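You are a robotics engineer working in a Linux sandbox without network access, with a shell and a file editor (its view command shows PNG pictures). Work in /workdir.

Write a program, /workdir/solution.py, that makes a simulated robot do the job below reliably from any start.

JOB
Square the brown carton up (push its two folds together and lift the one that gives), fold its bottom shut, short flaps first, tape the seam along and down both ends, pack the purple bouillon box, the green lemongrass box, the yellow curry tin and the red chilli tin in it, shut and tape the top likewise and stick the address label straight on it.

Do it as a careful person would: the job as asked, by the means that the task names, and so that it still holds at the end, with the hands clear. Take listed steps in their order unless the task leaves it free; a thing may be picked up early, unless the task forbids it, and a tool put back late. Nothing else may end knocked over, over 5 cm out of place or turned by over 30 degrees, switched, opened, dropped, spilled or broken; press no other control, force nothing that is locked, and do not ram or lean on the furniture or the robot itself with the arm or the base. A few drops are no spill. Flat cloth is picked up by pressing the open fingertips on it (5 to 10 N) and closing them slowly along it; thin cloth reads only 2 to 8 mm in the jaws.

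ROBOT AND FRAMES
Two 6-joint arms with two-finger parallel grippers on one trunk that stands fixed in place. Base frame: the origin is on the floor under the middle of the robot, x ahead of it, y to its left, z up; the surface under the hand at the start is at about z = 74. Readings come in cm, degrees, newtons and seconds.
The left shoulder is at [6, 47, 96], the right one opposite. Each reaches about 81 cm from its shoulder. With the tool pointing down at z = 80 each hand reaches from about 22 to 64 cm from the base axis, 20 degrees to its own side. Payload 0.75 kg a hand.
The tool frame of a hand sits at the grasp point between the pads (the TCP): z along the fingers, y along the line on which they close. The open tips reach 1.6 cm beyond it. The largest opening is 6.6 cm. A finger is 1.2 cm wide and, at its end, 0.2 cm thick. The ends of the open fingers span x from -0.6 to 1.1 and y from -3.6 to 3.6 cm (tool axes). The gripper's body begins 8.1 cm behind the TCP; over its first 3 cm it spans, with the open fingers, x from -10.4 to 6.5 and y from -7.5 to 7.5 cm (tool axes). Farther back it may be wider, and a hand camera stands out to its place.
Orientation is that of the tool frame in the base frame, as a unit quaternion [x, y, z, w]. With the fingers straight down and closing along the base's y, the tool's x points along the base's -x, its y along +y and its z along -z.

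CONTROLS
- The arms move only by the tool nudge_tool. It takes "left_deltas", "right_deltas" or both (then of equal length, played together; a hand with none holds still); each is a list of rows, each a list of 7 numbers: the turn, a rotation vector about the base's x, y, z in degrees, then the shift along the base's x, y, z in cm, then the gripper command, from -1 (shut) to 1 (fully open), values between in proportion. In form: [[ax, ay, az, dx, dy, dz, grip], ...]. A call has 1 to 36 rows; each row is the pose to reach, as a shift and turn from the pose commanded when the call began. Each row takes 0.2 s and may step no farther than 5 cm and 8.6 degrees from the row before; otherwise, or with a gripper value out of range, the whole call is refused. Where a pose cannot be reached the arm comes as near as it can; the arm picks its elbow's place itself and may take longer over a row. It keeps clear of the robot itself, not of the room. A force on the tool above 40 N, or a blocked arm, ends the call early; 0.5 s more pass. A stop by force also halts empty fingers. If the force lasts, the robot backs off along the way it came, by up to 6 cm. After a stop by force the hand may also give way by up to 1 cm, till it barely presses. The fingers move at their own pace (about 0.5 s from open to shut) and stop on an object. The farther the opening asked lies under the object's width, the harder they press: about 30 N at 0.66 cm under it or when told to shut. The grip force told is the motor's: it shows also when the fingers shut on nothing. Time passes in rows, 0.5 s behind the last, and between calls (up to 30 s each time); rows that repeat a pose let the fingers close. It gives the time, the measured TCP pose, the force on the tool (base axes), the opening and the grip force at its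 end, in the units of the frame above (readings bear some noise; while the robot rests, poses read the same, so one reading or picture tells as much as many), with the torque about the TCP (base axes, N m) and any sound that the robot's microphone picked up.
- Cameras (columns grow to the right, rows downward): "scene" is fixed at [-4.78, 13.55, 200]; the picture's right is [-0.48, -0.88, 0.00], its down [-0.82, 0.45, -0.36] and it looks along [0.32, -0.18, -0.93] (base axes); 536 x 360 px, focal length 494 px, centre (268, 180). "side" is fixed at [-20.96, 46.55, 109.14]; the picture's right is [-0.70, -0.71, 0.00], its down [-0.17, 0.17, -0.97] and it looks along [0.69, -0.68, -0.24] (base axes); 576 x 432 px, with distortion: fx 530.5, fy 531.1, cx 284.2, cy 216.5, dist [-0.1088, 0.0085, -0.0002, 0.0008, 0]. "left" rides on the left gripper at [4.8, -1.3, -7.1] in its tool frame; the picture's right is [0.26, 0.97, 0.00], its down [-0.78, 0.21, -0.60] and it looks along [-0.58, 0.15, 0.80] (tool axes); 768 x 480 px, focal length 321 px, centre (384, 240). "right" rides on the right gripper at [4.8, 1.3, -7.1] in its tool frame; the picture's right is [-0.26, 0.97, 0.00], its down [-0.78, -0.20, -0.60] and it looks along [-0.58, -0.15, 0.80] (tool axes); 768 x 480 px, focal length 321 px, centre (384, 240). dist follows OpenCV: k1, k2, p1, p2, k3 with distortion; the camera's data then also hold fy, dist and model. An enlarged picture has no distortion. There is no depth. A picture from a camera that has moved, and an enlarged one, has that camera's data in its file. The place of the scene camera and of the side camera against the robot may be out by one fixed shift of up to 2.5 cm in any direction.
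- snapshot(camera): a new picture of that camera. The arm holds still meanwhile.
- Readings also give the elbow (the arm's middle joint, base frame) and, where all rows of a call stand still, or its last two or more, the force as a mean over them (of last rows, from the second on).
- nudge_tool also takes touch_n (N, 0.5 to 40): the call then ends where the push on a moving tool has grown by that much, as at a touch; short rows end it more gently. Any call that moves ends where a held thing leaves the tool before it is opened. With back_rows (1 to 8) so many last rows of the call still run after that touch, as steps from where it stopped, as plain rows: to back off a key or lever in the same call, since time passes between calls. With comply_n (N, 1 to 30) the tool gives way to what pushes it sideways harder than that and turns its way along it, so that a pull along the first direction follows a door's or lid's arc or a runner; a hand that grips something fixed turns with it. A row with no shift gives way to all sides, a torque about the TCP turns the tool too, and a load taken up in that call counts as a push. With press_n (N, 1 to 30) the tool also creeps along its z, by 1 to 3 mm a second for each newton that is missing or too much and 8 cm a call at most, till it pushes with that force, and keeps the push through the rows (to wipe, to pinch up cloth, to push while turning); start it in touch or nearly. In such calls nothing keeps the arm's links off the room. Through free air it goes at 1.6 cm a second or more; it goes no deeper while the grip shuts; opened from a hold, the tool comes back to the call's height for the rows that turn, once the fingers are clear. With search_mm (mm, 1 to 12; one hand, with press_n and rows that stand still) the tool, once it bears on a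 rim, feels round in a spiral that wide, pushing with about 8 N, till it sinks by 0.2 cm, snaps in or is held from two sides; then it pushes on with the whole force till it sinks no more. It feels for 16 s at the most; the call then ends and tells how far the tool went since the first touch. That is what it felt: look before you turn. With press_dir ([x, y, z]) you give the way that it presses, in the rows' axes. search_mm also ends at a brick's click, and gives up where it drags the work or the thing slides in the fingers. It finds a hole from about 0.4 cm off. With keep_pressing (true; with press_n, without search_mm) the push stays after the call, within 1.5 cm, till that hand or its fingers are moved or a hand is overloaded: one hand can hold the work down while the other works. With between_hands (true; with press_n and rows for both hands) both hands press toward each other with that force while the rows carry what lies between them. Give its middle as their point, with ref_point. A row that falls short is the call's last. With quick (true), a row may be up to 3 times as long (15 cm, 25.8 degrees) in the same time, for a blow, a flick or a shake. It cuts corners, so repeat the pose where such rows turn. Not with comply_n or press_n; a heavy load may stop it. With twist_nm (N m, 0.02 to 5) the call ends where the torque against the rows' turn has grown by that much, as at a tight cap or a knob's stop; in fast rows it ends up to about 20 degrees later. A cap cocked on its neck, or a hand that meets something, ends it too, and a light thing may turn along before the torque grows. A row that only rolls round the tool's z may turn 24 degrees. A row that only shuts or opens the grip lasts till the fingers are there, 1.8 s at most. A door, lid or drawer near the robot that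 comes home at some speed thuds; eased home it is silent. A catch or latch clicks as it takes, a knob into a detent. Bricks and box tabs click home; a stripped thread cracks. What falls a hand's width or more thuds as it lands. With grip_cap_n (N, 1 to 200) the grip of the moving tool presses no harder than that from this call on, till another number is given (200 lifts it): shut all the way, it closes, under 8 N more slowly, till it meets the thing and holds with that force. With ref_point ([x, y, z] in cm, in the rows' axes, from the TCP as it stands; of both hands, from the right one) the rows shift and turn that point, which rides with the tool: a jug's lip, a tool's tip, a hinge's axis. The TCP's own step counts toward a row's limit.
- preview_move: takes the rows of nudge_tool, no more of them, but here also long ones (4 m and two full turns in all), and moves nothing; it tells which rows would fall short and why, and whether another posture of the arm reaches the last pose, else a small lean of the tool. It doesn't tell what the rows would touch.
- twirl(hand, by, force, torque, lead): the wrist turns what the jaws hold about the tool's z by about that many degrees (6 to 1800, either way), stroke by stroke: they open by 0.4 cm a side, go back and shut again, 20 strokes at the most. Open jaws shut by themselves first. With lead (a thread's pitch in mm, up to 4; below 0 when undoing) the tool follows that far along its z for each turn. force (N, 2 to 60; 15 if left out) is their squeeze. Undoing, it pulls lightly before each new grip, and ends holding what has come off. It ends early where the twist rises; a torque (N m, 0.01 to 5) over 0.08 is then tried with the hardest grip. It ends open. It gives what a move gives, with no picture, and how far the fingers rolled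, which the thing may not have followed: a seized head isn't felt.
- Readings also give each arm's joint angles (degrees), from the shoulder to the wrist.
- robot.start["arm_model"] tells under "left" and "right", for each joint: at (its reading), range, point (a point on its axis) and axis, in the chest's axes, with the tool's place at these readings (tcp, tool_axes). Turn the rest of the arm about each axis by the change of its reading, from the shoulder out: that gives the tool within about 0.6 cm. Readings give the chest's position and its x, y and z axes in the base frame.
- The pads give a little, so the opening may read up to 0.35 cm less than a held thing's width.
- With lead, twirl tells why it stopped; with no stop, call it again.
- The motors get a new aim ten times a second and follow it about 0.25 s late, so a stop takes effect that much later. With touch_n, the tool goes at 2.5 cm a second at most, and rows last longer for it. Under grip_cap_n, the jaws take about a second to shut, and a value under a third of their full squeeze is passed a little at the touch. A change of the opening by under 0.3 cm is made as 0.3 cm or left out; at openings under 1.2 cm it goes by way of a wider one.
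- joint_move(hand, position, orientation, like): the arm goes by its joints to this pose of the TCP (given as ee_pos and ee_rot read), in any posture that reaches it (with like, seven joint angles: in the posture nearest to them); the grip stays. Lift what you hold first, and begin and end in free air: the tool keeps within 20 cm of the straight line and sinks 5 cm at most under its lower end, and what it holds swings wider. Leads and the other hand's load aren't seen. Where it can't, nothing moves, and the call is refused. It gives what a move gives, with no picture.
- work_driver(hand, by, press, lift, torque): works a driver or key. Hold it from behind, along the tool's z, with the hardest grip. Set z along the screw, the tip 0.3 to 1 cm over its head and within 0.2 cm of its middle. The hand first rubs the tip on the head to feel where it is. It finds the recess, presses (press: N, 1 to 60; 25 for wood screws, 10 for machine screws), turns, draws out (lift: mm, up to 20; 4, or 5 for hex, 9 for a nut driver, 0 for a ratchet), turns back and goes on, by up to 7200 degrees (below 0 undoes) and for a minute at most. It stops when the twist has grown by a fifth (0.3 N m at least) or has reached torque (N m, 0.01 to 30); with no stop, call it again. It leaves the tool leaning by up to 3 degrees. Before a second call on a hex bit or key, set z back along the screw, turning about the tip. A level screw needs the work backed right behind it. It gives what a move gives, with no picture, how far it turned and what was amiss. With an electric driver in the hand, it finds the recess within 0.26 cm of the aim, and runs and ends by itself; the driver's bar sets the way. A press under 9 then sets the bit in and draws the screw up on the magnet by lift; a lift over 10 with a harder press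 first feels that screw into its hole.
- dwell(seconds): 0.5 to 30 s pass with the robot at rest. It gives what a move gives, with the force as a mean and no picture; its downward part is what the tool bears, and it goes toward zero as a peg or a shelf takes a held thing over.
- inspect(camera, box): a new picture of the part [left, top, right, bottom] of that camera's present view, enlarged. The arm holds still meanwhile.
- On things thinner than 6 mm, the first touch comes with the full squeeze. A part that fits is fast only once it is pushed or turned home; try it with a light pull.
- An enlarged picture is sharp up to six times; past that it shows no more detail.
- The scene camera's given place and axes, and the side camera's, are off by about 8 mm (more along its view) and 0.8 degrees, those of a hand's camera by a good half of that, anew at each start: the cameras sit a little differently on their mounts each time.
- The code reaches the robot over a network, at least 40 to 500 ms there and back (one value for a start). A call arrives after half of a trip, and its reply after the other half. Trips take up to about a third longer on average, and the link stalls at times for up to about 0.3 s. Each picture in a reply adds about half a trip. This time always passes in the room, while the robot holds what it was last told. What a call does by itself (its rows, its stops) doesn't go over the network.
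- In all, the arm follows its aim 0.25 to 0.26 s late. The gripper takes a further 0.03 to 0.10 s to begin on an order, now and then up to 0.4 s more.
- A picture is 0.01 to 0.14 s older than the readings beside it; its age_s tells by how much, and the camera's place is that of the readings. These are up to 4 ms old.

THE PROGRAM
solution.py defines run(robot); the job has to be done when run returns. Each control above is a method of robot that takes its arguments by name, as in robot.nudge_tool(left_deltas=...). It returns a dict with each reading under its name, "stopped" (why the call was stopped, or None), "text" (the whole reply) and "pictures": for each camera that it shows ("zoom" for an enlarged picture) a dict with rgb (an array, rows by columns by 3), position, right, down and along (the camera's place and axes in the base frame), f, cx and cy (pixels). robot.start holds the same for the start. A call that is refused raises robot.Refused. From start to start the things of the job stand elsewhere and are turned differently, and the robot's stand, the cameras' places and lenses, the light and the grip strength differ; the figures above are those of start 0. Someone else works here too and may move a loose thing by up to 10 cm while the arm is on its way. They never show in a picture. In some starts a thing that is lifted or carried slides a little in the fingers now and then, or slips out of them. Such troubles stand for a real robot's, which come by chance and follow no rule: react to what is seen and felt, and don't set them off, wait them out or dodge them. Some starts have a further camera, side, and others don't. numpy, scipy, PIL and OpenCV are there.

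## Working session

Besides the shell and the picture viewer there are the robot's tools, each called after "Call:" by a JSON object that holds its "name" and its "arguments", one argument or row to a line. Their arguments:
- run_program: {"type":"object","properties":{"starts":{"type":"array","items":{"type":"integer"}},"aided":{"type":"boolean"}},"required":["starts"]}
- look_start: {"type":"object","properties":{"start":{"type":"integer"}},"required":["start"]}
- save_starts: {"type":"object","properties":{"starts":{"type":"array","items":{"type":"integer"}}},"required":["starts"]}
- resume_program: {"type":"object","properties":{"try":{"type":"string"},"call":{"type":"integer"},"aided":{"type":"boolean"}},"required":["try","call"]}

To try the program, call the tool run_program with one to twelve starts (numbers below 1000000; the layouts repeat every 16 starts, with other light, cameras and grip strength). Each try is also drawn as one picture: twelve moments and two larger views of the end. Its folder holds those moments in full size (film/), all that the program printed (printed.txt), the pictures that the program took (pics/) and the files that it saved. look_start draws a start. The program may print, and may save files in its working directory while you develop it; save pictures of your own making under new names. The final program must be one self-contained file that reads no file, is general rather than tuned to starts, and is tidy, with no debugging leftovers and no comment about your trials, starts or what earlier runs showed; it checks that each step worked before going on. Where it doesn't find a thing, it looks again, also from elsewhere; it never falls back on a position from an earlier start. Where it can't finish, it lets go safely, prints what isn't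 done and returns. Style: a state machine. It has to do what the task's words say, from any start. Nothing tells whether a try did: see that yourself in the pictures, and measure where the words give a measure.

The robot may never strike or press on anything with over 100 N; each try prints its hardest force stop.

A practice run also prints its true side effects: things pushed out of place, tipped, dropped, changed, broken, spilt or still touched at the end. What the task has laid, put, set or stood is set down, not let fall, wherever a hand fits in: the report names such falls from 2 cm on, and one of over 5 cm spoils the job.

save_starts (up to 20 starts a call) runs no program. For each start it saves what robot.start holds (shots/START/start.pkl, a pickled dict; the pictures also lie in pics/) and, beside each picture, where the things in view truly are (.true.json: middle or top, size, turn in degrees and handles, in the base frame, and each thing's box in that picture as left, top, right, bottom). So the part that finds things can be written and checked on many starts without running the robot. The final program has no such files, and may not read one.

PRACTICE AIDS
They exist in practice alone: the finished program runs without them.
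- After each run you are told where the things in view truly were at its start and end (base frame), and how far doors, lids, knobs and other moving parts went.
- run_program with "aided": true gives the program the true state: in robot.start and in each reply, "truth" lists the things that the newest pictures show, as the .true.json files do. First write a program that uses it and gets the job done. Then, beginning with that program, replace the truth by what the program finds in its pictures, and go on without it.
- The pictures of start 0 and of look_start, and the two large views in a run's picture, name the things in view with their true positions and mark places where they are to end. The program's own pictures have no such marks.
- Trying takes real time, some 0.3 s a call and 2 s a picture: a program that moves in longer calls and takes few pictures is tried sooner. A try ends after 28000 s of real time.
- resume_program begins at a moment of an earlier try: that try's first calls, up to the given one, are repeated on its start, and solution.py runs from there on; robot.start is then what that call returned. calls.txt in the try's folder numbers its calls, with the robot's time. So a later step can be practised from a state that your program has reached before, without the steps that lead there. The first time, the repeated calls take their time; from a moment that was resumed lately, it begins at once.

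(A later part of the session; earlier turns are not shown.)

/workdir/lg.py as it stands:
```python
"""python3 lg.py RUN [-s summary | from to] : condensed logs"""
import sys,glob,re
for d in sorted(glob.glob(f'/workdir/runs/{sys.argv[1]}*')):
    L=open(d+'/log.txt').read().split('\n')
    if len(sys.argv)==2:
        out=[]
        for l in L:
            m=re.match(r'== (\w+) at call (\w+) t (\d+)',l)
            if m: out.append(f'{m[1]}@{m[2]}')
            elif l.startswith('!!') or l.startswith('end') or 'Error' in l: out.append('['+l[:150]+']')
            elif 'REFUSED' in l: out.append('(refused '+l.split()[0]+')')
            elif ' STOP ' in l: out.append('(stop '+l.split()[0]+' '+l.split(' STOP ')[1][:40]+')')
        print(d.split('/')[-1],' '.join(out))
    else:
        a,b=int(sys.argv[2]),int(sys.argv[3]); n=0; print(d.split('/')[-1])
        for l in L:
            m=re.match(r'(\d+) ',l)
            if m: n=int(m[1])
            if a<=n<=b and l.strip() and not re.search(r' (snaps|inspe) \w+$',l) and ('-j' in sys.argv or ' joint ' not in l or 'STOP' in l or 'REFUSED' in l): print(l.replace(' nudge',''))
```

```bash
cd /workdir && cat tl.sh; grep -n 'hang_gun' runs/105_start48/log.txt | cut -c1-220 | head -60; ls runs/105_start48/*.jpg | sed 's/.*\///' | tr '\n' ' ' | cut -c1-5000
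```

```text
#!/bin/bash
# compact log of a run with probes
python3 lg.py $1 ${2:-0} ${3:-9999} | sed 's/truth front.*mid/mid/; s/roll:[0-9]*<//; s/] [a-z0-9 ]* gun\[/] gun[/' | awk '/^      mid/{printf " %s", $0; next}{printf "\n%s", $0}' | tr -s ' ' | cut -c1-${4:-215}; echo
353:== hang_gun at call 256 t 342 cpu 15
354:257 344s hang_gun:1686 nudge R7 tip[56.8 -26.1 111.2] lag[-0.1 0.1 1.2] a1 F[-9 -3 -8] w2.18
355:258 344s see_gun:1709<hang_gun:1687 snaps left
356:259 344s see_gun:1709<hang_gun:1687 inspe scene
358:260 345s hang_gun:1691 nudge R2 tip[56.7 -26 111.2] lag[0 0.1 1.2] a2 F[-8 -1 -7] w2.21
359:261 348s hang_gun:1692 nudge R8 tip[54.3 -29.1 108.9] lag[-0.1 -0 0.8] a1 F[-1 -0 -4] w2.18
360:262 349s hang_gun:1693 nudge R2 tip[54.3 -29.2 108.8] lag[-0.1 -0 0.8] a1 F[0 -0 -2] w2.18
361:263 350s hang_gun:1686 nudge R7 tip[56.6 -26.2 111.3] lag[0.1 0.2 1.1] a2 F[-4 -1 -6] w2.18
362:264 350s see_gun:1709<hang_gun:1687 snaps left
363:265 350s see_gun:1709<hang_gun:1687 inspe scene
365:266 352s hang_gun:1695 nudge R4 tip[56.6 -25.9 112.3] lag[-0.1 0.1 1.2] a1 F[-9 -2 -10] w2.18
366:267 352s see_gun:1709<hang_gun:1696 snaps left
367:268 352s see_gun:1709<hang_gun:1696 inspe scene
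880:== hang_gun at call 659 t 896 cpu 44
881:660 898s hang_gun:1686 nudge R7 tip[55.9 -25.6 104.4] lag[0 0 0.7] a1 F[-8 -3 -6] w2.18
882:661 898s see_gun:1709<hang_gun:1687 snaps left
883:662 898s see_gun:1709<hang_gun:1687 inspe scene
885:    hang_gun:1687 see_gun:1714
890:!! hang_gun: cannot see how the gun hangs
926:== hang_gun at call 692 t 952 cpu 45
927:693 954s hang_gun:1686 nudge R7 tip[55.8 -25.6 104.4] lag[0.1 0 0.7] a1 F[-8 -2 -7] w2.18
928:694 954s see_gun:1709<hang_gun:1687 snaps left
929:695 954s see_gun:1709<hang_gun:1687 inspe scene
931:    hang_gun:1687 see_gun:1714
936:!! hang_gun: cannot see how the gun hangs
972:== hang_gun at call 725 t 1009 cpu 47
973:726 1011s hang_gun:1686 nudge R7 tip[55.8 -25.5 104.4] lag[0 -0.1 0.7] a1 F[-8 -3 -6] w2.18
974:727 1011s see_gun:1709<hang_gun:1687 snaps left
975:728 1011s see_gun:1709<hang_gun:1687 inspe scene
977:    hang_gun:1687 see_gun:1714
982:!! hang_gun: cannot see how the gun hangs
1018:== hang_gun at call 758 t 1066 cpu 48
1019:759 1068s hang_gun:1686 nudge R7 tip[55.4 -25.5 104.3] lag[0.2 -0.1 0.8] a1 F[-8 -3 -7] w2.18
1020:760 1068s see_gun:1709<hang_gun:1687 snaps left
1021:761 1068s see_gun:1709<hang_gun:1687 inspe scene
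1023:    hang_gun:1687 see_gun:1714
1028:!! hang_gun: cannot see how the gun hangs
1064:== hang_gun at call 791 t 1123 cpu 49
1065:792 1125s hang_gun:1686 nudge R7 tip[55.4 -25.6 104.2] lag[0.2 0 0.9] a1 F[-9 -2 -7] w2.18
1066:793 1125s see_gun:1709<hang_gun:1687 snaps left
1067:794 1125s see_gun:1709<hang_gun:1687 inspe scene
1069:    hang_gun:1687 see_gun:1714
1074:!! hang_gun: cannot see how the gun hangs
1110:== hang_gun at call 824 t 1180 cpu 50
1111:825 1182s hang_gun:1686 nudge R7 tip[55.3 -25.7 104.3] lag[0.2 0.1 0.8] a1 F[-8 -3 -6] w2.18
1112:826 1182s see_gun:1709<hang_gun:1687 snaps left
1113:827 1182s see_gun:1709<hang_gun:1687 inspe scene
1115:    hang_gun:1687 see_gun:1714
1120:!! hang_gun: cannot see how the gun hangs
f065_020_0.jpg f067_021_0.jpg f068_022_0.jpg f069_023_0.jpg f070_024_0.jpg f071_025_0.jpg f073_026_0.jpg f075_027_0.jpg f076_028_0.jpg f077_029_0.jpg f078_030_0.jpg f079_031_0.jpg f085_032_0.jpg f102_033_0.jpg f103_034_0.jpg f104_035_0.jpg f105_036_0.jpg f106_037_0.jpg f111_038_0.jpg f124_039_0.jpg f125_040_0.jpg f126_041_0.jpg f127_042_0.jpg f128_043_0.jpg f131_044_0.jpg f139_045_0.jpg f141_046_0.jpg f142_047_0.jpg f143_048_0.jpg f144_049_0.jpg f145_050_0.jpg f148_051_0.jpg f155_052_0.jpg f192_053_0.jpg f193_054_0.jpg f197_055_0.jpg f197_055_1.jpg f205_056_0.jpg f205_056_1.jpg f213_057_0.jpg f213_057_1.jpg f213_057_2.jpg f217_058_0.jpg f217_058_1.jpg f225_059_0.jpg f225_059_1.jpg f225_059_2.jpg f235_060_0.jpg f235_060_1.jpg f235_060_2.jpg f241_061_0.jpg f241_061_1.jpg f247_062_0.jpg f247_062_1.jpg f249_063_0.jpg f252_064_0.jpg f259_065_0.jpg f259_065_1.jpg f265_066_0.jpg f265_066_1.jpg f268_067_0.jpg f268_067_1.jpg f273_068_0.jpg f273_068_1.jpg f279_069_0.jpg f279_069_1.jpg f298_070_0.jpg f299_071_0.jpg f300_cov.jpg f304_cov.jpg f308_cov.jpg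 f310_072_0.jpg f316_073_0.jpg f316_073_1.jpg f316_073_2.jpg f325_074_0.jpg f330_075_0.jpg f330_075_1.jpg f337_076_0.jpg f337_076_1.jpg f342_077_0.jpg f342_077_1.jpg f349_078_0.jpg f349_078_1.jpg f360_079_0.jpg f361_080_0.jpg f364_081_0.jpg f365_082_0.jpg f366_083_0.jpg f367_084_0.jpg f372_085_0.jpg f384_086_0.jpg f387_087_0.jpg f388_088_0.jpg f389_089_0.jpg f390_090_0.jpg f392_091_0.jpg f399_092_0.jpg f412_093_0.jpg f412_093_1.jpg f421_094_0.jpg f423_095_0.jpg f426_096_0.jpg f427_097_0.jpg f428_098_0.jpg f432_099_0.jpg f445_100_0.jpg f448_101_0.jpg f449_102_0.jpg f450_103_0.jpg f456_104_0.jpg f466_105_0.jpg f466_105_1.jpg f476_106_0.jpg f478_107_0.jpg f481_108_0.jpg f482_109_0.jpg f487_110_0.jpg f501_111_0.jpg f504_112_0.jpg f505_113_0.jpg f512_114_0.jpg f524_115_0.jpg f524_115_1.jpg f532_116_0.jpg f534_117_0.jpg f537_118_0.jpg f542_119_0.jpg f557_120_0.jpg f560_121_0.jpg f569_122_0.jpg f583_123_0.jpg f583_123_1.jpg f592_124_0.jpg f593_125_0.jpg f598_126_0.jpg f598_126_1.jpg f606_127_0.jpg f606_127_1.jpg f614_128_0.jpg f614_128_1.jpg f614_128_2.jpg f618_129_0.jpg f618_129_1.jpg f626_130_0.jpg f626_130_1.jpg f626_130_2.jpg f638_131_0.jpg f638_131_1.jpg f638_131_2.jpg f644_132_0.jpg f644_132_1.jpg f650_133_0.jpg f650_133_1.jpg f652_134_0.jpg f655_135_0.jpg f662_136_0.jpg f662_136_1.jpg f663_trouble_scene.jpg f664_trouble_left.jpg f665_trouble_right.jpg f677_137_0.jpg f683_138_0.jpg f683_138_1.jpg f685_139_0.jpg f688_140_0.jpg f695_141_0.jpg f695_141_1.jpg f696_trouble_scene.jpg f697_trouble_left.jpg f698_trouble_right.jpg f710_142_0.jpg f716_143_0.jpg f716_143_1.jpg f718_144_0.jpg f721_145_0.jpg f728_146_0.jpg f728_146_1.jpg f729_trouble_scene.jpg f730_trouble_left.jpg f731_trouble_right.jpg f743_147_0.jpg f749_148_0.jpg f749_148_1.jpg f751_149_0.jpg f754_150_0.jpg f761_151_0.jpg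 f761_151_1.jpg f762_trouble_scene.jpg f763_trouble_left.jpg f764_trouble_right.jpg f776_152_0.jpg f782_153_0.jpg f782_153_1.jpg f784_154_0.jpg f787_155_0.jpg f794_156_0.jpg f794_156_1.jpg f795_trouble_scene.jpg f796_trouble_left.jpg f797_trouble_right.jpg f809_157_0.jpg f815_158_0.jpg f815_158_1.jpg f817_159_0.jpg f820_160_0.jpg f827_161_0.jpg f827_161_1.jpg f828_trouble_scene.jpg f829_trouble_left.jpg f830_trouble_right.jpg f842_162_0.jpg f848_163_0.jpg f848_163_1.jpg f850_164_0.jpg f853_165_0.jpg 
```

```bash
cd /workdir && cat src/p3_vision.py
```

```text
# -------------------------------------------------------------------- vision

# Colours in the plane of log(R/G) and log(G/B): direction, spread and full strength.
HUES = dict(card=(58, 20, 0.38), tape=(62, 12, 0.8), yellow=(80, 11, 0.9), green=(125, 25, 0.45),
            red=(8, 20, 0.8), purple=(-64, 28, 0.35))


def table_white(rgb):
    """The colour of the grey table top: the commonest bright tone that is nearly neutral."""
    p = cv2.blur(rgb, (3, 3))[::3, ::3].reshape(-1, 3) + 1.0
    p = p[p.mean(1) >= np.median(p.mean(1))]
    chroma, middle, white = np.log(p[:, :2] / p[:, 1:]), np.zeros(2), np.median(p, 0)
    for radius in (0.35, 0.2, 0.1, 0.06):
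        near = np.linalg.norm(chroma - middle, axis=1) < radius
        if near.sum() > 20:
            middle, white = np.median(chroma[near], 0), np.median(p[near], 0)
    return white


def sample(image, uv):
    flat = uv.astype(np.float32).reshape(len(uv), -1, 2)
    return cv2.remap(image, flat[..., 0], flat[..., 1], cv2.INTER_LINEAR).reshape(uv.shape[:-1])


class View:
    """A picture and its camera; colours are taken relative to the table."""

    def __init__(self, picture, white):
        self.rgb, self.f, self.centre = picture['rgb'], picture['f'], V(picture['cx'], picture['cy']) - 0.5
        self.camera = pose(np.column_stack([picture[k] for k in ('right', 'down', 'along')]), picture['position'])
        self.size = V(*self.rgb.shape[1::-1])
        p = (cv2.GaussianBlur(self.rgb.astype(np.float32), (0, 0), 0.7) / white + 0.03).astype(np.float32)
        a, b = np.log(p[..., 0] / p[..., 1]), np.log(p[..., 1] / p[..., 2])
        self.light, self.hue, self.chroma = p.mean(2), np.degrees(np.arctan2(b, a)), np.hypot(a, b)
        self.dark = self.shade(0.45)

    def shade(self, level):
        return ((self.light < level) & (self.chroma < 0.15) | (self.light < 0.09)).astype(np.float32)

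    def hidden(self, colour):
        """Where the dark robot may hide a colour; small things have deep shadows that must not count."""
        return self.dark * 0 if colour == 'paper' else self.dark if colour == 'card' else self.shade(0.22)

    def tint(self, colour):
        """How strongly each pixel shows a colour, from 0 to 1."""
        if colour == 'paper':
            return np.clip((self.light - 0.45) / 0.7, 0, 1) * (self.chroma < 0.2)
        hue, spread, full = HUES[colour]
        strength = np.clip(self.chroma / full * 2 - 1.2, 0, 0.8) / 0.8 if colour == 'tape' else np.clip(self.chroma / full, 0, 1)
        tint = strength * np.clip(2 - np.abs(wrap(self.hue - hue)) / spread, 0, 1)
        return cv2.morphologyEx(tint, cv2.MORPH_CLOSE, np.ones((5, 5), np.uint8)) if colour in ('purple', 'green') else tint

    def local(self, points):
        return at(inv(self.camera), points)

    def flat(self, points):
        return self.centre + self.f * points[..., :2] / np.maximum(points[..., 2:], 1e-3)

    def pixel(self, points):
        return self.flat(self.local(points))

    def shows(self, points):
        """Which points lie in the picture with no dark part of the robot on them."""
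        uv = self.pixel(points)
        return ((uv > 2) & (uv < self.size - 3)).all(-1) & (sample(self.dark, uv) < 0.3)

    def outlines(self, solids):
        """Per convex solid (camera frame): its outline's pixels, and its corners as blends of the solid's."""
        out = {}
        for k, P in enumerate(solids):
            front, eye = P[:, 2] > 0.5, np.eye(len(P))
            W = [eye[i] for i in np.flatnonzero(front)]
            W += [eye[i] + (eye[j] - eye[i]) * (P[i, 2] - 0.5) / (P[i, 2] - P[j, 2])
                  for i in np.flatnonzero(front) for j in np.flatnonzero(~front)]
            if len(W) > 2:
                uv = self.flat(np.array(W) @ P)
                order = cv2.convexHull(uv.astype(np.float32), returnPoints=False)[:, 0]
                out[k] = uv[order], np.array(W)[order]
        return out

    def rim(self, solids):
        """Points on the solids' common silhouette: solid, blend of its corners, pixel, outward normal, pixels per mm."""
        cover, rows = np.zeros(self.light.shape, np.uint8), []
        for k, (uv, W) in self.outlines(solids).items():
            cv2.fillConvexPoly(cover, np.round(uv * 8).astype(np.int32), 1, cv2.LINE_8, 3)
            depth = W @ solids[k][:, 2]
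            for i in range(len(uv)):
                a, d = uv[i - 1], uv[i] - uv[i - 1] + 1e-9
                ends = np.sort([(4 - a) / d, (self.size - 5 - a) / d], axis=0)
                lo, hi = max(0, *ends[0]), min(1, *ends[1])
                n = int(norm(d) * (hi - lo) / max(3, 0.4 * self.f / max(depth[i - 1], depth[i], 12)) + 0.5)
                if n > 0:
                    t = (lo + (hi - lo) * (np.arange(n) + 0.5) / n)[:, None]
                    near = (1 - t) / depth[i - 1] + t / depth[i]
                    s = t / depth[i] / near
                    rows.append((np.full(n, k), W[i - 1] * (1 - s) + W[i] * s, a + t * d,
                                 np.tile(unit([d[1], -d[0]]), (n, 1)), 0.1 * self.f * near[:, 0]))
        if not rows:
            return None
        which, W, uv, normal, scale = map(np.concatenate, zip(*rows))
        across = np.maximum(scale, 1)[:, None, None] * normal[:, None] * V(2, 4.5, -2.5)[:, None]
        inside = sample(cover.astype(np.float32), uv[:, None] + across)
        keep = (inside[:, :2].max(1) < 0.3) & (inside[:, 2] > 0.5) & (scale < 8)
        return [x[keep] for x in (which, W, uv, normal, scale)] if keep.any() else None


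def find_edges(tint, dark, uv, step, reach):
    """After how many steps outward the colour ends, whether it does so against a free background,
    and whether the starting point is hidden."""
    w, rows = max(3, reach // 5), np.arange(len(uv))
    line = uv[:, None] + step[:, None] * np.arange(-reach - w - 1, reach + w + 2)[:, None]
    dark = sample(dark, line)
    colour, shade = (np.cumsum(np.pad(x, ((0, 0), (1, 0))), axis=1) for x in (sample(tint, line), dark))
    drop = (2 * colour[:, w:-w] - colour[:, :-2 * w] - colour[:, 2 * w:]) / w
    blocked = shade[:, 2 * w:] - shade[:, w:-w] > 0.4 * w
    offset = np.arange(drop.shape[1]) - reach - 1.5
    i = np.argmax((drop * ~blocked * np.exp(-0.5 * (offset / reach) ** 2))[:, 1:-1], axis=1) + 1
    a, b, c = drop[rows, i - 1], drop[rows, i], drop[rows, i + 1]
    good = (b > 0.33) & (b >= a) & (b >= c) & ~blocked[rows, i] & (dark[rows, i + 2 * w] < 0.5)
    return offset[i] + 0.5 * (a - c) / np.minimum(a - 2 * b + c, -1e-3), good, dark[:, reach + w - 2:reach + w + 6].max(1) > 0.5


class Fit:
    """Fits the silhouette of model(x), a list of convex solids, to a colour in some views.

    spread holds the prior deviations, or the covariance, of x; reach is how far the rim is sought, in mm.
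    share is the part of the visible rim that was found, count the number of its points."""

    def __init__(self, views, colour, model, start, spread, reach, tolerance=2.5):
        start, spread = np.array(start, float), np.asarray(spread, float)
        self.x, self.cov = start.copy(), spread if spread.ndim == 2 else np.diag(spread ** 2)
        self.share, self.count, prior = 0.0, 0, np.linalg.inv(self.cov)
        images = [(view, view.tint(colour), view.hidden(colour)) for view in views]
        reaches = [reach] + [int(max(5, reach * 0.62 ** k)) for k in range(int(np.log(max(reach, 5) / 5) / 0.478) + 3)]
        for reach in reaches:
            variants = [np.array(model(self.x + d)) for d in np.vstack([0 * start, 0.01 * np.eye(len(start))])]
            parts = [p for p in (self.measure(*image, variants, reach) for image in images) if p]
            if not parts:
                self.share, self.count = 0.0, 0
                return
            J, found, good, hidden = map(np.concatenate, zip(*parts))
            step = np.zeros(len(start))
            for scale in (1.0, 0.6, 0.4, 0.3):
                weight = good / (1 + ((found - J @ step) / (scale * reach)) ** 2) ** 2 / max(2.0, reach / 3) ** 2
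                self.cov = np.linalg.inv(J.T * weight @ J + prior)
                step = self.cov @ (J.T * weight @ found + prior @ (start - self.x))
            self.x += step
            hit = good & (np.abs(found - J @ step) < tolerance)
            self.count, self.share = int(hit.sum()), hit.sum() / max(1, (hit | ~hidden).sum())

    @staticmethod
    def measure(view, tint, dark, variants, reach):
        """Per rim point: its motion with each parameter and its distance to the edge (mm), and find_edges' flags."""
        rim = view.rim(view.local(variants[0]))
        if rim is None:
            return None
        which, W, uv, normal, scale = rim
        stride = np.maximum(scale, 0.9)
        found, good, hidden = find_edges(tint, dark, uv, normal * stride[:, None], reach)
        across = np.array([np.sum(view.pixel(np.einsum('nk,nkj->nj', W, S[which])) * normal, 1) for S in variants])
        return ((across[1:] - across[0]) / 0.01 / scale).T, found * stride / scale, good, hidden


def search(view, colour, solids, level, region, yaws, around=None):
    """Slide the solids' footprint over a level; gives its best contrast, x, y and yaw in the region (x0, x1, y0, y1)."""
    k = 3.0
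    r = int(k * (max(np.linalg.norm(S[:, :2], axis=1).max() for S in list(solids) + (around or [])) + 2))
    xs, ys = (np.arange(lo * k - r, hi * k + r) / k for lo, hi in (region[:2], region[2:]))
    image = sample(view.tint(colour), view.pixel(np.stack(np.meshgrid(xs, ys, [level]), -1)[:, :, 0]))

    def footprint(shapes, yaw):
        mask = np.zeros((2 * r + 1, 2 * r + 1), np.uint8)
        for S in shapes:
            cv2.fillConvexPoly(mask, cv2.convexHull(np.round((S @ turn(Z, yaw).T)[:, :2] * k + r).astype(np.int32)), 1)
        return mask

    best = []
    for yaw in yaws:
        inside = footprint(solids, yaw)
        ring = (footprint(around, yaw) if around else cv2.dilate(inside, cv2.getStructuringElement(cv2.MORPH_ELLIPSE, (11, 11)))) & (1 - inside)
        score = cv2.matchTemplate(image, (inside / inside.sum() - ring / ring.sum()).astype(np.float32), cv2.TM_CCORR)
        row, column = np.unravel_index(score.argmax(), score.shape)
        best.append((float(score.max()), xs[column + r], ys[row + r], yaw))
    return max(best)


def likeliest(views, colour, model, options):
    """The option whose silhouette covers the most of a colour and the least of anything else."""
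    images = [((view.tint(colour) - 0.45) * (1 - view.hidden(colour)))[::2, ::2] for view in views]

    def score(x):
        solids, total = model(x), 0.0
        for view, evidence in zip(views, images):
            cover = np.zeros(evidence.shape, np.uint8)
            for uv, _ in view.outlines(view.local(solids)).values():
                cv2.fillConvexPoly(cover, np.round(uv * 4).astype(np.int32), 1, cv2.LINE_8, 3)
            total += float(np.sum(evidence * cover))
        return total
    return max(options, key=score)


def coverage(view, points, aside):
    """The share of the points that are browner or glossier than the card on both sides; None if too few are visible."""
    seen = points[view.shows(points) & view.shows(points + aside) & view.shows(points - aside)]
    if len(seen) < 0.7 * len(points):
        return None
    more = lambda image: np.minimum(*[sample(image, view.pixel(seen)) - sample(image, view.pixel(seen + d)) for d in (aside, -aside)])
    return float(np.mean((more(view.chroma) > 0.08) | (more(np.log(view.light)) > 0.2)))


class Eyes:
    """The cameras. errors holds what calibration finds: the scene camera's shift and turn, then for each arm
    its joint offsets and its camera's shift and turn on the mount, then the flat carton's x, y and yaw."""

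    def __init__(self, hands):
        self.hands, pictures = hands, hands.robot.start['pictures']
        self.white = {name: table_white(pictures[name]['rgb']) for name in ('scene', 'left', 'right')}
        self.tones = {'left': [], 'right': []}
        self.forget()
        self.overview = self.view(pictures['scene'])

    def forget(self):
        self.errors = np.zeros(33)
        self.doubt = np.diag(np.r_[[1.8] * 3, [0.6] * 3, ([2.0] * 6 + [0.3, 0.3, 0.5] + [0.4] * 3) * 2, 5, 5, 5] ** 2)

    def true_camera(self, view, errors):
        if view.arm is None:
            return nudged(errors, view.given[:3, 3]) @ view.given
        own = errors[6:18] if view.arm.side == 'left' else errors[18:30]
        return view.arm.correction(view.reading, own[:6]) @ view.given @ nudged(own[6:], np.zeros(3))

    def view(self, picture, arm=None):
        view = View(picture, self.white[arm.side if arm else 'scene'])
        view.given, view.arm, view.reading = view.camera, arm, arm and arm.reading
        view.camera = self.true_camera(view, self.errors)
        return view

    def hand(self, arm, balance=False):
        """A hand camera's picture. balance: it shows much of the table, and serves to learn the table's colour."""
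        picture = self.hands.call('snapshot', camera=arm.side)['pictures'][arm.side]
        if balance:
            self.tones[arm.side].append(table_white(picture['rgb']))
            self.white[arm.side] = np.median(self.tones[arm.side], 0)
        return self.view(picture, arm)

    def scene(self, points=None, border=5.0):
        """The scene camera's picture, enlarged on the points if there are any."""
        if points is None:
            return self.view(self.hands.call('snapshot', camera='scene')['pictures']['scene'])
        whole, points = self.overview, np.reshape(points, (-1, 3))
        uv, pad = whole.pixel(points), border * whole.f / whole.local(points)[:, 2].min()
        half = whole.size * np.clip(((np.ptp(uv, axis=0) / 2 + pad) / whole.size).max(), 1 / 12, 0.5)
        middle = np.clip((uv.min(0) + uv.max(0)) / 2, half, whole.size - half)
        box = [int(round(c)) for c in np.r_[middle - half, middle + half]]
        return self.view(self.hands.call('inspect', camera='scene', box=box)['pictures']['zoom'])

    def calibrate(self, view, solids):
        """Refine the errors from one more picture of the flat carton; tells whether it fitted."""
        def model(x):
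            camera = nudged(x[33:], view.camera[:3, 3]) @ self.true_camera(view, x)
            return at(view.camera @ inv(camera) @ on_table(*x[30:33]), solids)
        view.camera = self.true_camera(view, self.errors)
        doubt = np.diag(np.r_[np.zeros(33), [0.08] * 3, [0.15] * 3] ** 2)
        doubt[:33, :33] = self.doubt
        unsure = view.arm is None or np.trace(self.doubt[6:12, 6:12] if view.arm.side == 'left' else self.doubt[18:24, 18:24]) > 12
        fit = Fit([view], 'card', model, np.r_[self.errors, np.zeros(6)], doubt, 70 if unsure else 25)
        if fit.share < 0.7 or fit.count < 60:
            return False
        self.errors, self.doubt = fit.x[:33], fit.cov[:33, :33]
        self.overview.camera = self.true_camera(self.overview, self.errors)
        for arm, offset in zip(self.hands.arms, (self.errors[6:12], self.errors[18:24])):
            arm.offset = offset
            arm.goal = arm.pose
        return True
```

```bash
cd /workdir && sed -n 880,890p runs/105_start48/log.txt | cut -c1-250; sed -n 353,372p runs/105_start48/log.txt | cut -c1-250; cd runs/105_start48; python3 ../../mont.py 2 700 f259_065_0.jpg f259_065_1.jpg f662_136_0.jpg f662_136_1.jpg; cp tmp/m.png /workdir/tmp/m.png 2>/dev/null; cat ../../mont.py
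```

```text
== hang_gun at call 659 t 896 cpu 44
660 898s hang_gun:1686 nudge R7 tip[55.9 -25.6 104.4] lag[0 0 0.7] a1 F[-8 -3 -6] w2.18
661 898s see_gun:1709<hang_gun:1687 snaps left
662 898s see_gun:1709<hang_gun:1687 inspe scene
    fit 662_136 tape share 0.02 n 3 x[-0.1 0.2 0.2 -0.8 -26.4 0.3] sd 0.46 roll [59.5 -25.7 97.8] roller [58.6 -18.5 88.2] | gun [53.9, -30.1, 102.2] -132.0 t45
    hang_gun:1687 see_gun:1714
663 898s inspe scene
664 898s snaps left
665 898s snaps right
      truth front[46.1 -7.4 79.2] yaw -44.0 tilt 90 mid[ 41.  -13.1  79.2] b90 f90 l93 r95 sq87
!! hang_gun: cannot see how the gun hangs
== hang_gun at call 256 t 342 cpu 15
257 344s hang_gun:1686 nudge R7 tip[56.8 -26.1 111.2] lag[-0.1 0.1 1.2] a1 F[-9 -3 -8] w2.18
258 344s see_gun:1709<hang_gun:1687 snaps left
259 344s see_gun:1709<hang_gun:1687 inspe scene
    fit 259_065 tape share 0.25 n 53 x[0.8 -0.1 0.7 0.2 22.1 0.2] sd 0.17 roll [55.9 -31.9 103.9] roller [49. -31.4 94.1] | gun [55.9, -29.9, 107.6] -125.0 t64
260 345s hang_gun:1691 nudge R2 tip[56.7 -26 111.2] lag[0 0.1 1.2] a2 F[-8 -1 -7] w2.21
261 348s hang_gun:1692 nudge R8 tip[54.3 -29.1 108.9] lag[-0.1 -0 0.8] a1 F[-1 -0 -4] w2.18
262 349s hang_gun:1693 nudge R2 tip[54.3 -29.2 108.8] lag[-0.1 -0 0.8] a1 F[0 -0 -2] w2.18
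263 350s hang_gun:1686 nudge R7 tip[56.6 -26.2 111.3] lag[0.1 0.2 1.1] a2 F[-4 -1 -6] w2.18
264 350s see_gun:1709<hang_gun:1687 snaps left
265 350s see_gun:1709<hang_gun:1687 inspe scene
    fit 265_066 tape share 0.45 n 89 x[0.3 -0.1 -0.1 -0.7 -2. 0.3] sd 0.17 roll [57.9 -29.3 102.9] roller [53.5 -25.6 92.4] | gun [56.9, -28.7, 106.5] -43.0 t90
266 352s hang_gun:1695 nudge R4 tip[56.6 -25.9 112.3] lag[-0.1 0.1 1.2] a1 F[-9 -2 -10] w2.18
267 352s see_gun:1709<hang_gun:1696 snaps left
268 352s see_gun:1709<hang_gun:1696 inspe scene
    fit 268_067 tape share 0.49 n 98 x[0. -0.1 0. -0.4 0. 0.1] sd 0.16 roll [58. -29.2 104. ] roller [53.5 -25.8 93.4] | gun [56.9, -28.4, 107.6] -67.0 t89
== tape at call 266 t 352 cpu 16
269 355s roll:1720<tape:1734 nudge R10 tip[59.7 -28.6 103.1] lag[-0.1 0.2 1.9] a2 F[16 1 -2] w2.18 M[-17 -4 13]
270 357s roll:1720<tape:1736 nudge R5 tip[58.9 -28.1 103.9] lag[-0.8 1.7 1.9] a3 F[19 -2 -2] w2.18 M[-13 -81 14] | heard: rip
271 364s roll:1720<tape:1740 nudge R34 tip[50.7 -20.8 113.9] lag[-0.1 -0.1 1.4] a2 F[11 6 2] w2.18 M[-15 27 8] | heard: rip, rip
import sys,cv2,numpy as np
def mont(files,out,cols=2,w=768,label=True):
    ims=[]
    for f in files:
        i=cv2.imread(f) if isinstance(f,str) else f
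        i=cv2.resize(i,(w,int(i.shape[0]*w/i.shape[1])),interpolation=cv2.INTER_AREA if i.shape[1]>w else cv2.INTER_CUBIC)
        if label and isinstance(f,str): cv2.putText(i,f.split('/')[-1][:-4],(3,14),0,0.5,(0,255,255),1)
        ims.append(i)
    rows=[]
    for r in range(0,len(ims),cols):
        row=ims[r:r+cols]; h=max(i.shape[0] for i in row)
        row=[np.pad(i,((0,h-i.shape[0]),(0,0),(0,0))) for i in row]+[np.zeros((h,w,3),np.uint8)]*(cols-len(row))
        rows.append(np.hstack(row))
    cv2.imwrite(out,np.vstack(rows))
if __name__=='__main__':
    mont(sys.argv[3:],'/workdir/tmp/m.png',int(sys.argv[1]),int(sys.argv[2]))
```

View /workdir/tmp/m.png

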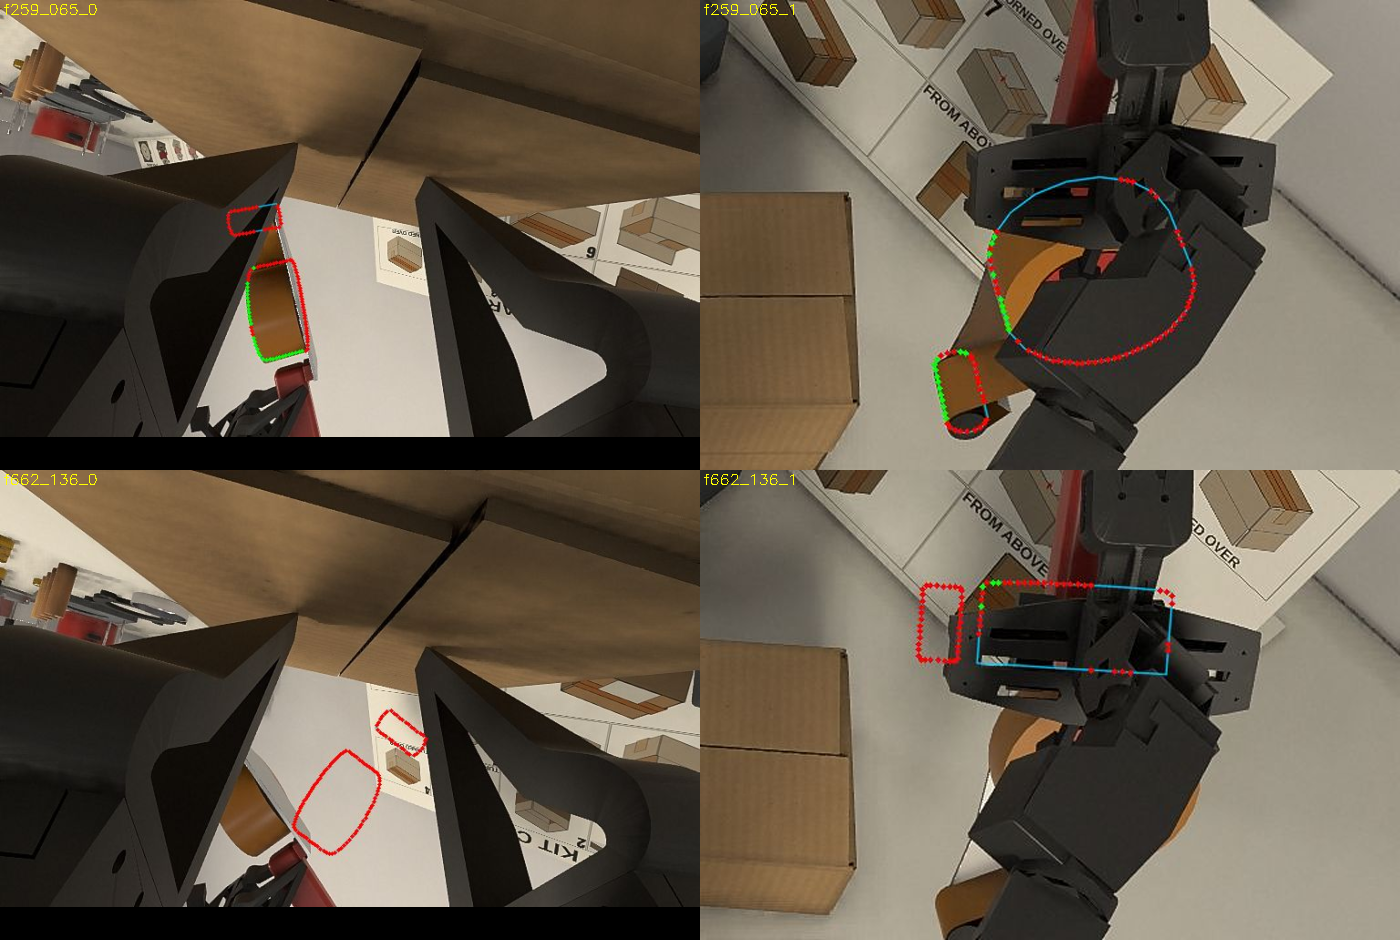

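```bash
cd /workdir && grep -n '^==\|^!!\|short flaps' runs/105_start50/log.txt | cut -c1-150 | sed -n 1,120p
```

```text
1:== survey at call None t 0 cpu 0
7:== calibrate at call 2 t 5 cpu 1
87:== take_stock at call 65 t 84 cpu 5
106:== make_room at call 65 t 84 cpu 5
135:== make_room at call 91 t 100 cpu 6
148:== stand_up at call 91 t 100 cpu 7
181:== square at call 127 t 150 cpu 7
203:== short_flaps at call 145 t 194 cpu 8
253:    short flaps [  3.4 104.  -12.7  98. ]
254:== long_flaps at call 180 t 249 cpu 11
282:== fetch_gun at call 202 t 279 cpu 12
294:== hang_gun at call 213 t 295 cpu 13
310:== tape at call 223 t 305 cpu 13
336:== return_gun at call 246 t 356 cpu 14
348:== check_tape at call 254 t 380 cpu 14
365:== turn_over at call 267 t 393 cpu 14
383:== open_top at call 280 t 418 cpu 15
432:== pack at call 315 t 464 cpu 17
461:== pack at call 337 t 489 cpu 20
506:== pack at call 370 t 525 cpu 21
536:== pack at call 394 t 554 cpu 24
565:== pack at call 416 t 579 cpu 27
606:== pack at call 446 t 612 cpu 28
634:== pack at call 469 t 638 cpu 29
673:== pack at call 498 t 671 cpu 31
699:== pack at call 520 t 696 cpu 32
736:== short_flaps at call 548 t 730 cpu 33
785:    short flaps [-21.2  50.  -28.6  95. ]
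791:!! short_flaps: a short flap does not stay down
798:== short_flaps at call 594 t 791 cpu 36
827:    short flaps [-20.9  47.  -28.9  92. ]
833:!! short_flaps: a short flap does not stay down
841:== short_flaps at call 624 t 838 cpu 39
871:    short flaps [-21.1  50.  -28.6  98. ]
877:!! short_flaps: a short flap does not stay down
885:== short_flaps at call 655 t 886 cpu 41
905:!! short_flaps: stopped in row 17 (right hand): the force on the tool passed its limit at 46 N (the readings are from after the stop); the command
914:== short_flaps at call 676 t 912 cpu 43
959:    short flaps [-18.6  47.  -28.5  95. ]
965:!! short_flaps: a short flap does not stay down
973:== short_flaps at call 718 t 971 cpu 45
1003:    short flaps [-18.4  92.  -28.5  95. ]
1004:== long_flaps at call 736 t 1007 cpu 47
1048:== fetch_gun at call 770 t 1049 cpu 49
1062:== hang_gun at call 783 t 1068 cpu 49
1071:== tape at call 787 t 1072 cpu 50
1102:!! tape: the blade did not cut the tape
1115:== hold_shut at call 825 t 1153 cpu 50
1127:== fetch_gun at call 830 t 1161 cpu 51
1140:== hang_gun at call 842 t 1178 cpu 51
1149:== tape at call 846 t 1182 cpu 52
1166:!! tape: out of the left arm's reach
1178:== hold_shut at call 871 t 1232 cpu 52
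1190:== fetch_gun at call 876 t 1240 cpu 53
1202:== hang_gun at call 887 t 1257 cpu 53
1218:== tape at call 897 t 1267 cpu 53
1234:!! tape: out of the left arm's reach
1246:== hold_shut at call 921 t 1316 cpu 54
1258:== fetch_gun at call 926 t 1324 cpu 54
1270:== hang_gun at call 937 t 1341 cpu 55
1286:== tape at call 947 t 1351 cpu 55
1301:!! tape out of the left arm's reach
```

```bash
cd /workdir && cat src/p4_things.py | sed -n 60,222p
```

```text
    def fit(self, views, place, spread=0.8, reach=12):
        """Refine a place; tells whether the thing is there."""
        spread = spread, spread, 5 * spread if len(self.yaws) > 1 else 1e-3
        fit = Fit(views, self.colour, lambda x: at(self.posed(x), self.solids), place, spread, reach)
        found = fit.share > 0.55 and fit.count > 14 and np.trace(fit.cov[:2, :2]) < 0.06
        if found:
            self.place = fit.x
        return found

    def seek(self, view, region=None):
        """The likeliest place in a picture, or None."""
        top = TABLE + self.level + self.solids[0][:, 2].max() - 0.3
        score, *place = search(view, self.colour, self.solids, top, region or self.region, self.yaws, self.around)
        return V(*place) if score > 0.3 else None


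class Good(Thing):
    """One of the things to pack; row is its side of the carton."""

    def __init__(self, name, colour, size, row):
        length, self.width, self.height = size
        self.row, self.round, r = row, length == self.width, self.width / 2
        extent = (-length / 2, length / 2), (-r, r), (0, self.height)
        if self.round:
            solids = alike(drum(0, 0, r - 0.3, (self.height - 0.05, self.height)), drum(0, 0, r - 0.12, (0, self.height - 0.9)))
            self.hull = drum(0, 0, r, extent[2])
        else:
            solids, self.hull = alike(grid(*extent)), grid(*extent, 4)
        super().__init__(name, colour, solids, [extent + (r * self.round,)], (18, 68, -34, 36), [0] if self.round else range(0, 180, 6))

    def grasp(self, side, lean, off=0.0, roll=0.0):
        """Tool pose in the thing's frame; the hand leans toward the given side, where its camera is, and rolls across it."""
        return pose(turn(Z, side)) @ tip_pose(turn(X, roll) @ aim(tilt(-X, lean), X), V(off, roll / 70, self.height - 2.5 + abs(roll) / 25))

    def sides(self, step):
        return range(0, 360, step if self.round else 180)


def new_things():
    """The goods in the order of packing, the flat carton, the tape gun and the label on its feeder."""
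    goods = [Good('purple bouillon box', 'purple', (9.8, 5.0, 3.2), 1), Good('green lemongrass box', 'green', (11.0, 4.4, 3.4), -1),
             Good('yellow curry tin', 'yellow', (5.2, 5.2, 3.8), 1), Good('red chilli tin', 'red', (4.6, 4.6, 3.6), -1)]
    flat = Thing('carton', 'card', FLAT_CARTON, [((-11.4, 26.4), (-12.7, 12.7), (0, 1.4))], (22, 62, -36, 10), range(-150, -28, 4))
    gun = Thing('tape gun', 'red', GUN_RED + Z * GUN_LEVEL,
                [((-15.4, -2), (-3, -0.6), (0, 4.6)), ((-1.8, 9.2), (-4.6, 6.4), (0, 6), 5.5), ((-3, 15.4), (-6.3, -1), (0, 5.5))],
                (26, 72, -68, -20), range(-80, 81, 4))
    paper, feeder = ((-5.7, 5.7), (-3.8, 3.8), (7.48, 7.52)), ((-3.4, 8.5), (-6, 6), (0, 7.5))
    overhang = (-6, 0), (-4.1, 4.1), (5.4, 7.8)
    label = Thing('address label', 'paper', alike(grid(*paper)), [overhang, feeder], (42, 70, -4, 32), range(-50, 51, 4), [grid(*feeder)])
    return goods, flat, gun, label


class Box:
    """The erected carton, which stands on its open flaps or, once upright, on its taped bottom.
    state holds its x, y and yaw, the angle between its walls and the angles of its upper and lower flaps.
    unbent names the upper short flaps that have not been touched, and so are known to stand straight.
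    Its frame lies on the table under its middle, with x along the seam to the right and y to the back."""

    def __init__(self, place, square, upright):
        self.name, self.upright, self.level = 'carton', upright, 5.25 if upright else 12.6
        self.state = np.r_[place, square, [0] * 4, [90 * upright] * 4].astype(float)
        self.top, self.unbent = self.level + 5.1 + BOARD, {LEFT, RIGHT}

    @property
    def pose(self):
        return on_table(*self.state[:3])

    @property
    def flaps(self):
        return self.state[4:8]

    def solids(self, state):
        T = on_table(*state[:3]) @ pose(np.column_stack([X, -Z, Y]), Z * self.level - 7.5 * heading(state[3]) - Y * BOARD / 2)
        return at(T, carton_solids(state[3], state[4:8], state[8:]))

    @property
    def points(self):
        return self.solids(self.state).reshape(-1, 3)

    def blocks(self):
        """The space within the walls, up to the highest flap, and the upper flaps."""
        x = 11 + BOARD + 7.5 * abs(cosd(self.state[3]))
        return [block(self.pose, (-x, x), (-7.5 - BOARD, 7.5 + BOARD), (0, self.points[:, 2].max() - TABLE))] + [
            block(self.hinge(k) @ pose(turn(X, -self.flaps[k])), (-half, half), (-BOARD, 3 * (self.flaps[k] < 10)), (0, FLAP))
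            for k, half in enumerate(HALVES)]

    def room_inside(self, points):
        """Clearance from the inner faces of the upper flaps and, with a margin as the hand could land on their rim, of the walls."""
        walls = [block(self.hinge(k), (-half, half), (-9, 0), (-10, 0)) for k, half in enumerate(HALVES)]
        flaps = [block(self.hinge(k) @ pose(turn(X, -self.flaps[k])), (-half, half), (-9, 0), (0, FLAP)) for k, half in enumerate(HALVES)]
        return min(distance(walls, points).min() - 0.6, distance(flaps, points).min())

    def hinge(self, k):
        """Frame in the middle of an upper flap's crease: y inward, z up."""
        across = heading(self.state[3])
        middle, inward = ((-7.5 * across, Y), (11 * X, np.cross(Z, across)), (7.5 * across, -Y), (-11 * X, np.cross(across, Z)))[k]
        return self.pose @ pose(np.column_stack([np.cross(inward, Z), inward, Z]), middle + Z * (self.level + (5.1, 4.72)[k % 2]))

    def short_flap_angle(self, k, views):
        """The angle at which a short flap's free edge lies on the sharpest change of shade in the pictures."""
        def contrast(view, a):
            edge = at(self.hinge(k), [on_flap(a, FLAP, -BOARD / 2, x) for x in range(-6, 7)])
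            uv = view.pixel(edge)
            d = unit(uv[-1] - uv[0])[::-1] * (1, -1) * 0.55 * view.f / view.local(edge)[:, 2:]
            free = ((uv > 20) & (uv < view.size - 20)).all(1) & (sample(view.dark, uv + d) + sample(view.dark, uv - d) < 1.2)
            if free.sum() < 4:
                return 0.05
            return sum(abs(np.median((sample(x, uv + d) - sample(x, uv - d))[free])) for x in (np.log(view.light), view.chroma))
        return max(range(-10, 108, 3), key=lambda a: sum(np.sqrt(contrast(view, a)) for view in views))

    def fit(self, views, least, wide=False):
        """Refine the state by the carton's silhouette, of which at least that share must be found; wide looks far around."""
        state = self.state.copy()
        vary = lambda i, values: likeliest(views, 'card', self.solids, [state + np.eye(12)[i] * (x - state[i]) for x in values])
        for span in (12, 6, 3) if wide else ():
            for i, scale in ((0, 1), (1, 1), (2, 5), (0, 1), (1, 1), (2, 5)):
                state = vary(i, state[i] + scale * np.linspace(-span, span, 13))
        free = np.array([k not in self.unbent for k in range(-4, 8)])
        spread = np.r_[1, 1, 4, 2.5, [6] * 4, [0.5 if self.upright else 5] * 4]
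        fit = Fit(views, 'card', self.solids, state, np.where(free, spread, 0.01), 24, 3.0)
        found = fit.share > least and fit.count > 50
        if found:
            self.state = fit.x
        return found


def on_flap(a, r, off=0.0, x=0.0):
    """In a hinge's frame: the point r from the crease and off above the outer face of a flap at the angle a."""
    return V(x, r * sind(a) - (BOARD + off) * cosd(a), r * cosd(a) + (BOARD + off) * sind(a))


def flap_pinch(a, camera, lean=0.0, r=5.3, x=0.0):
    """Tool pose round a flap, with the camera toward x (1) or -x (-1) and the hand leaning that way."""
    return tip_pose(turn(X, -a) @ aim(tilt(-camera * X, lean), camera * X), on_flap(a, r, -BOARD / 2, x))


def fingertip(p, camera, out, lean=0.0, width=OPEN):
    """Tool pose with the inner fingertip at p, the hand tilted out over the wall."""
    R = aim(tilt(Y, out) * cosd(lean) - camera * X * sind(lean), camera * X)
    return tip_pose(R, p, np.sign(R[1, 1]) * (width / 2 + 0.1))


def give(a, most):
    """How far arm and carton yield while a flap is pushed through the angle a."""
    return Y * most * np.clip(a / 25, 0, 1) * max(0, cosd(a)) * (1 + a / 150)


def tuck(camera, first, out):
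    """Rows of angle, tool pose and opening that push a short flap round and squeeze it to its wall."""
    rows = []
    for a in np.r_[np.arange(first, 90, 7.5), np.linspace(90, 161, 10)]:
        p = on_flap(a, np.interp(a, (90, 161), (5.6, 4.7)), 0.1, -1.5 * camera) + give(a, 1.0)
        t = np.interp(a, (0, 80, 161), (out, 22, 17))
        width = OPEN if a < 100 else min(OPEN, (p[1] + 0.3) / cosd(t))
        rows.append((a, fingertip(p, camera, t, np.interp(a, (50, 100), (0, 12)), width), width))
    return rows


def gun_pose(x, z, lean):
    """The hanging gun in the frame of the carton's top: its roller at x and z, its handle leaning to the left."""
    along = tilt(X, lean)
    R = np.column_stack([along, np.cross(-Y, along), -Y])
    return pose(R, V(x, 0, z) - R @ ROLLER)
```

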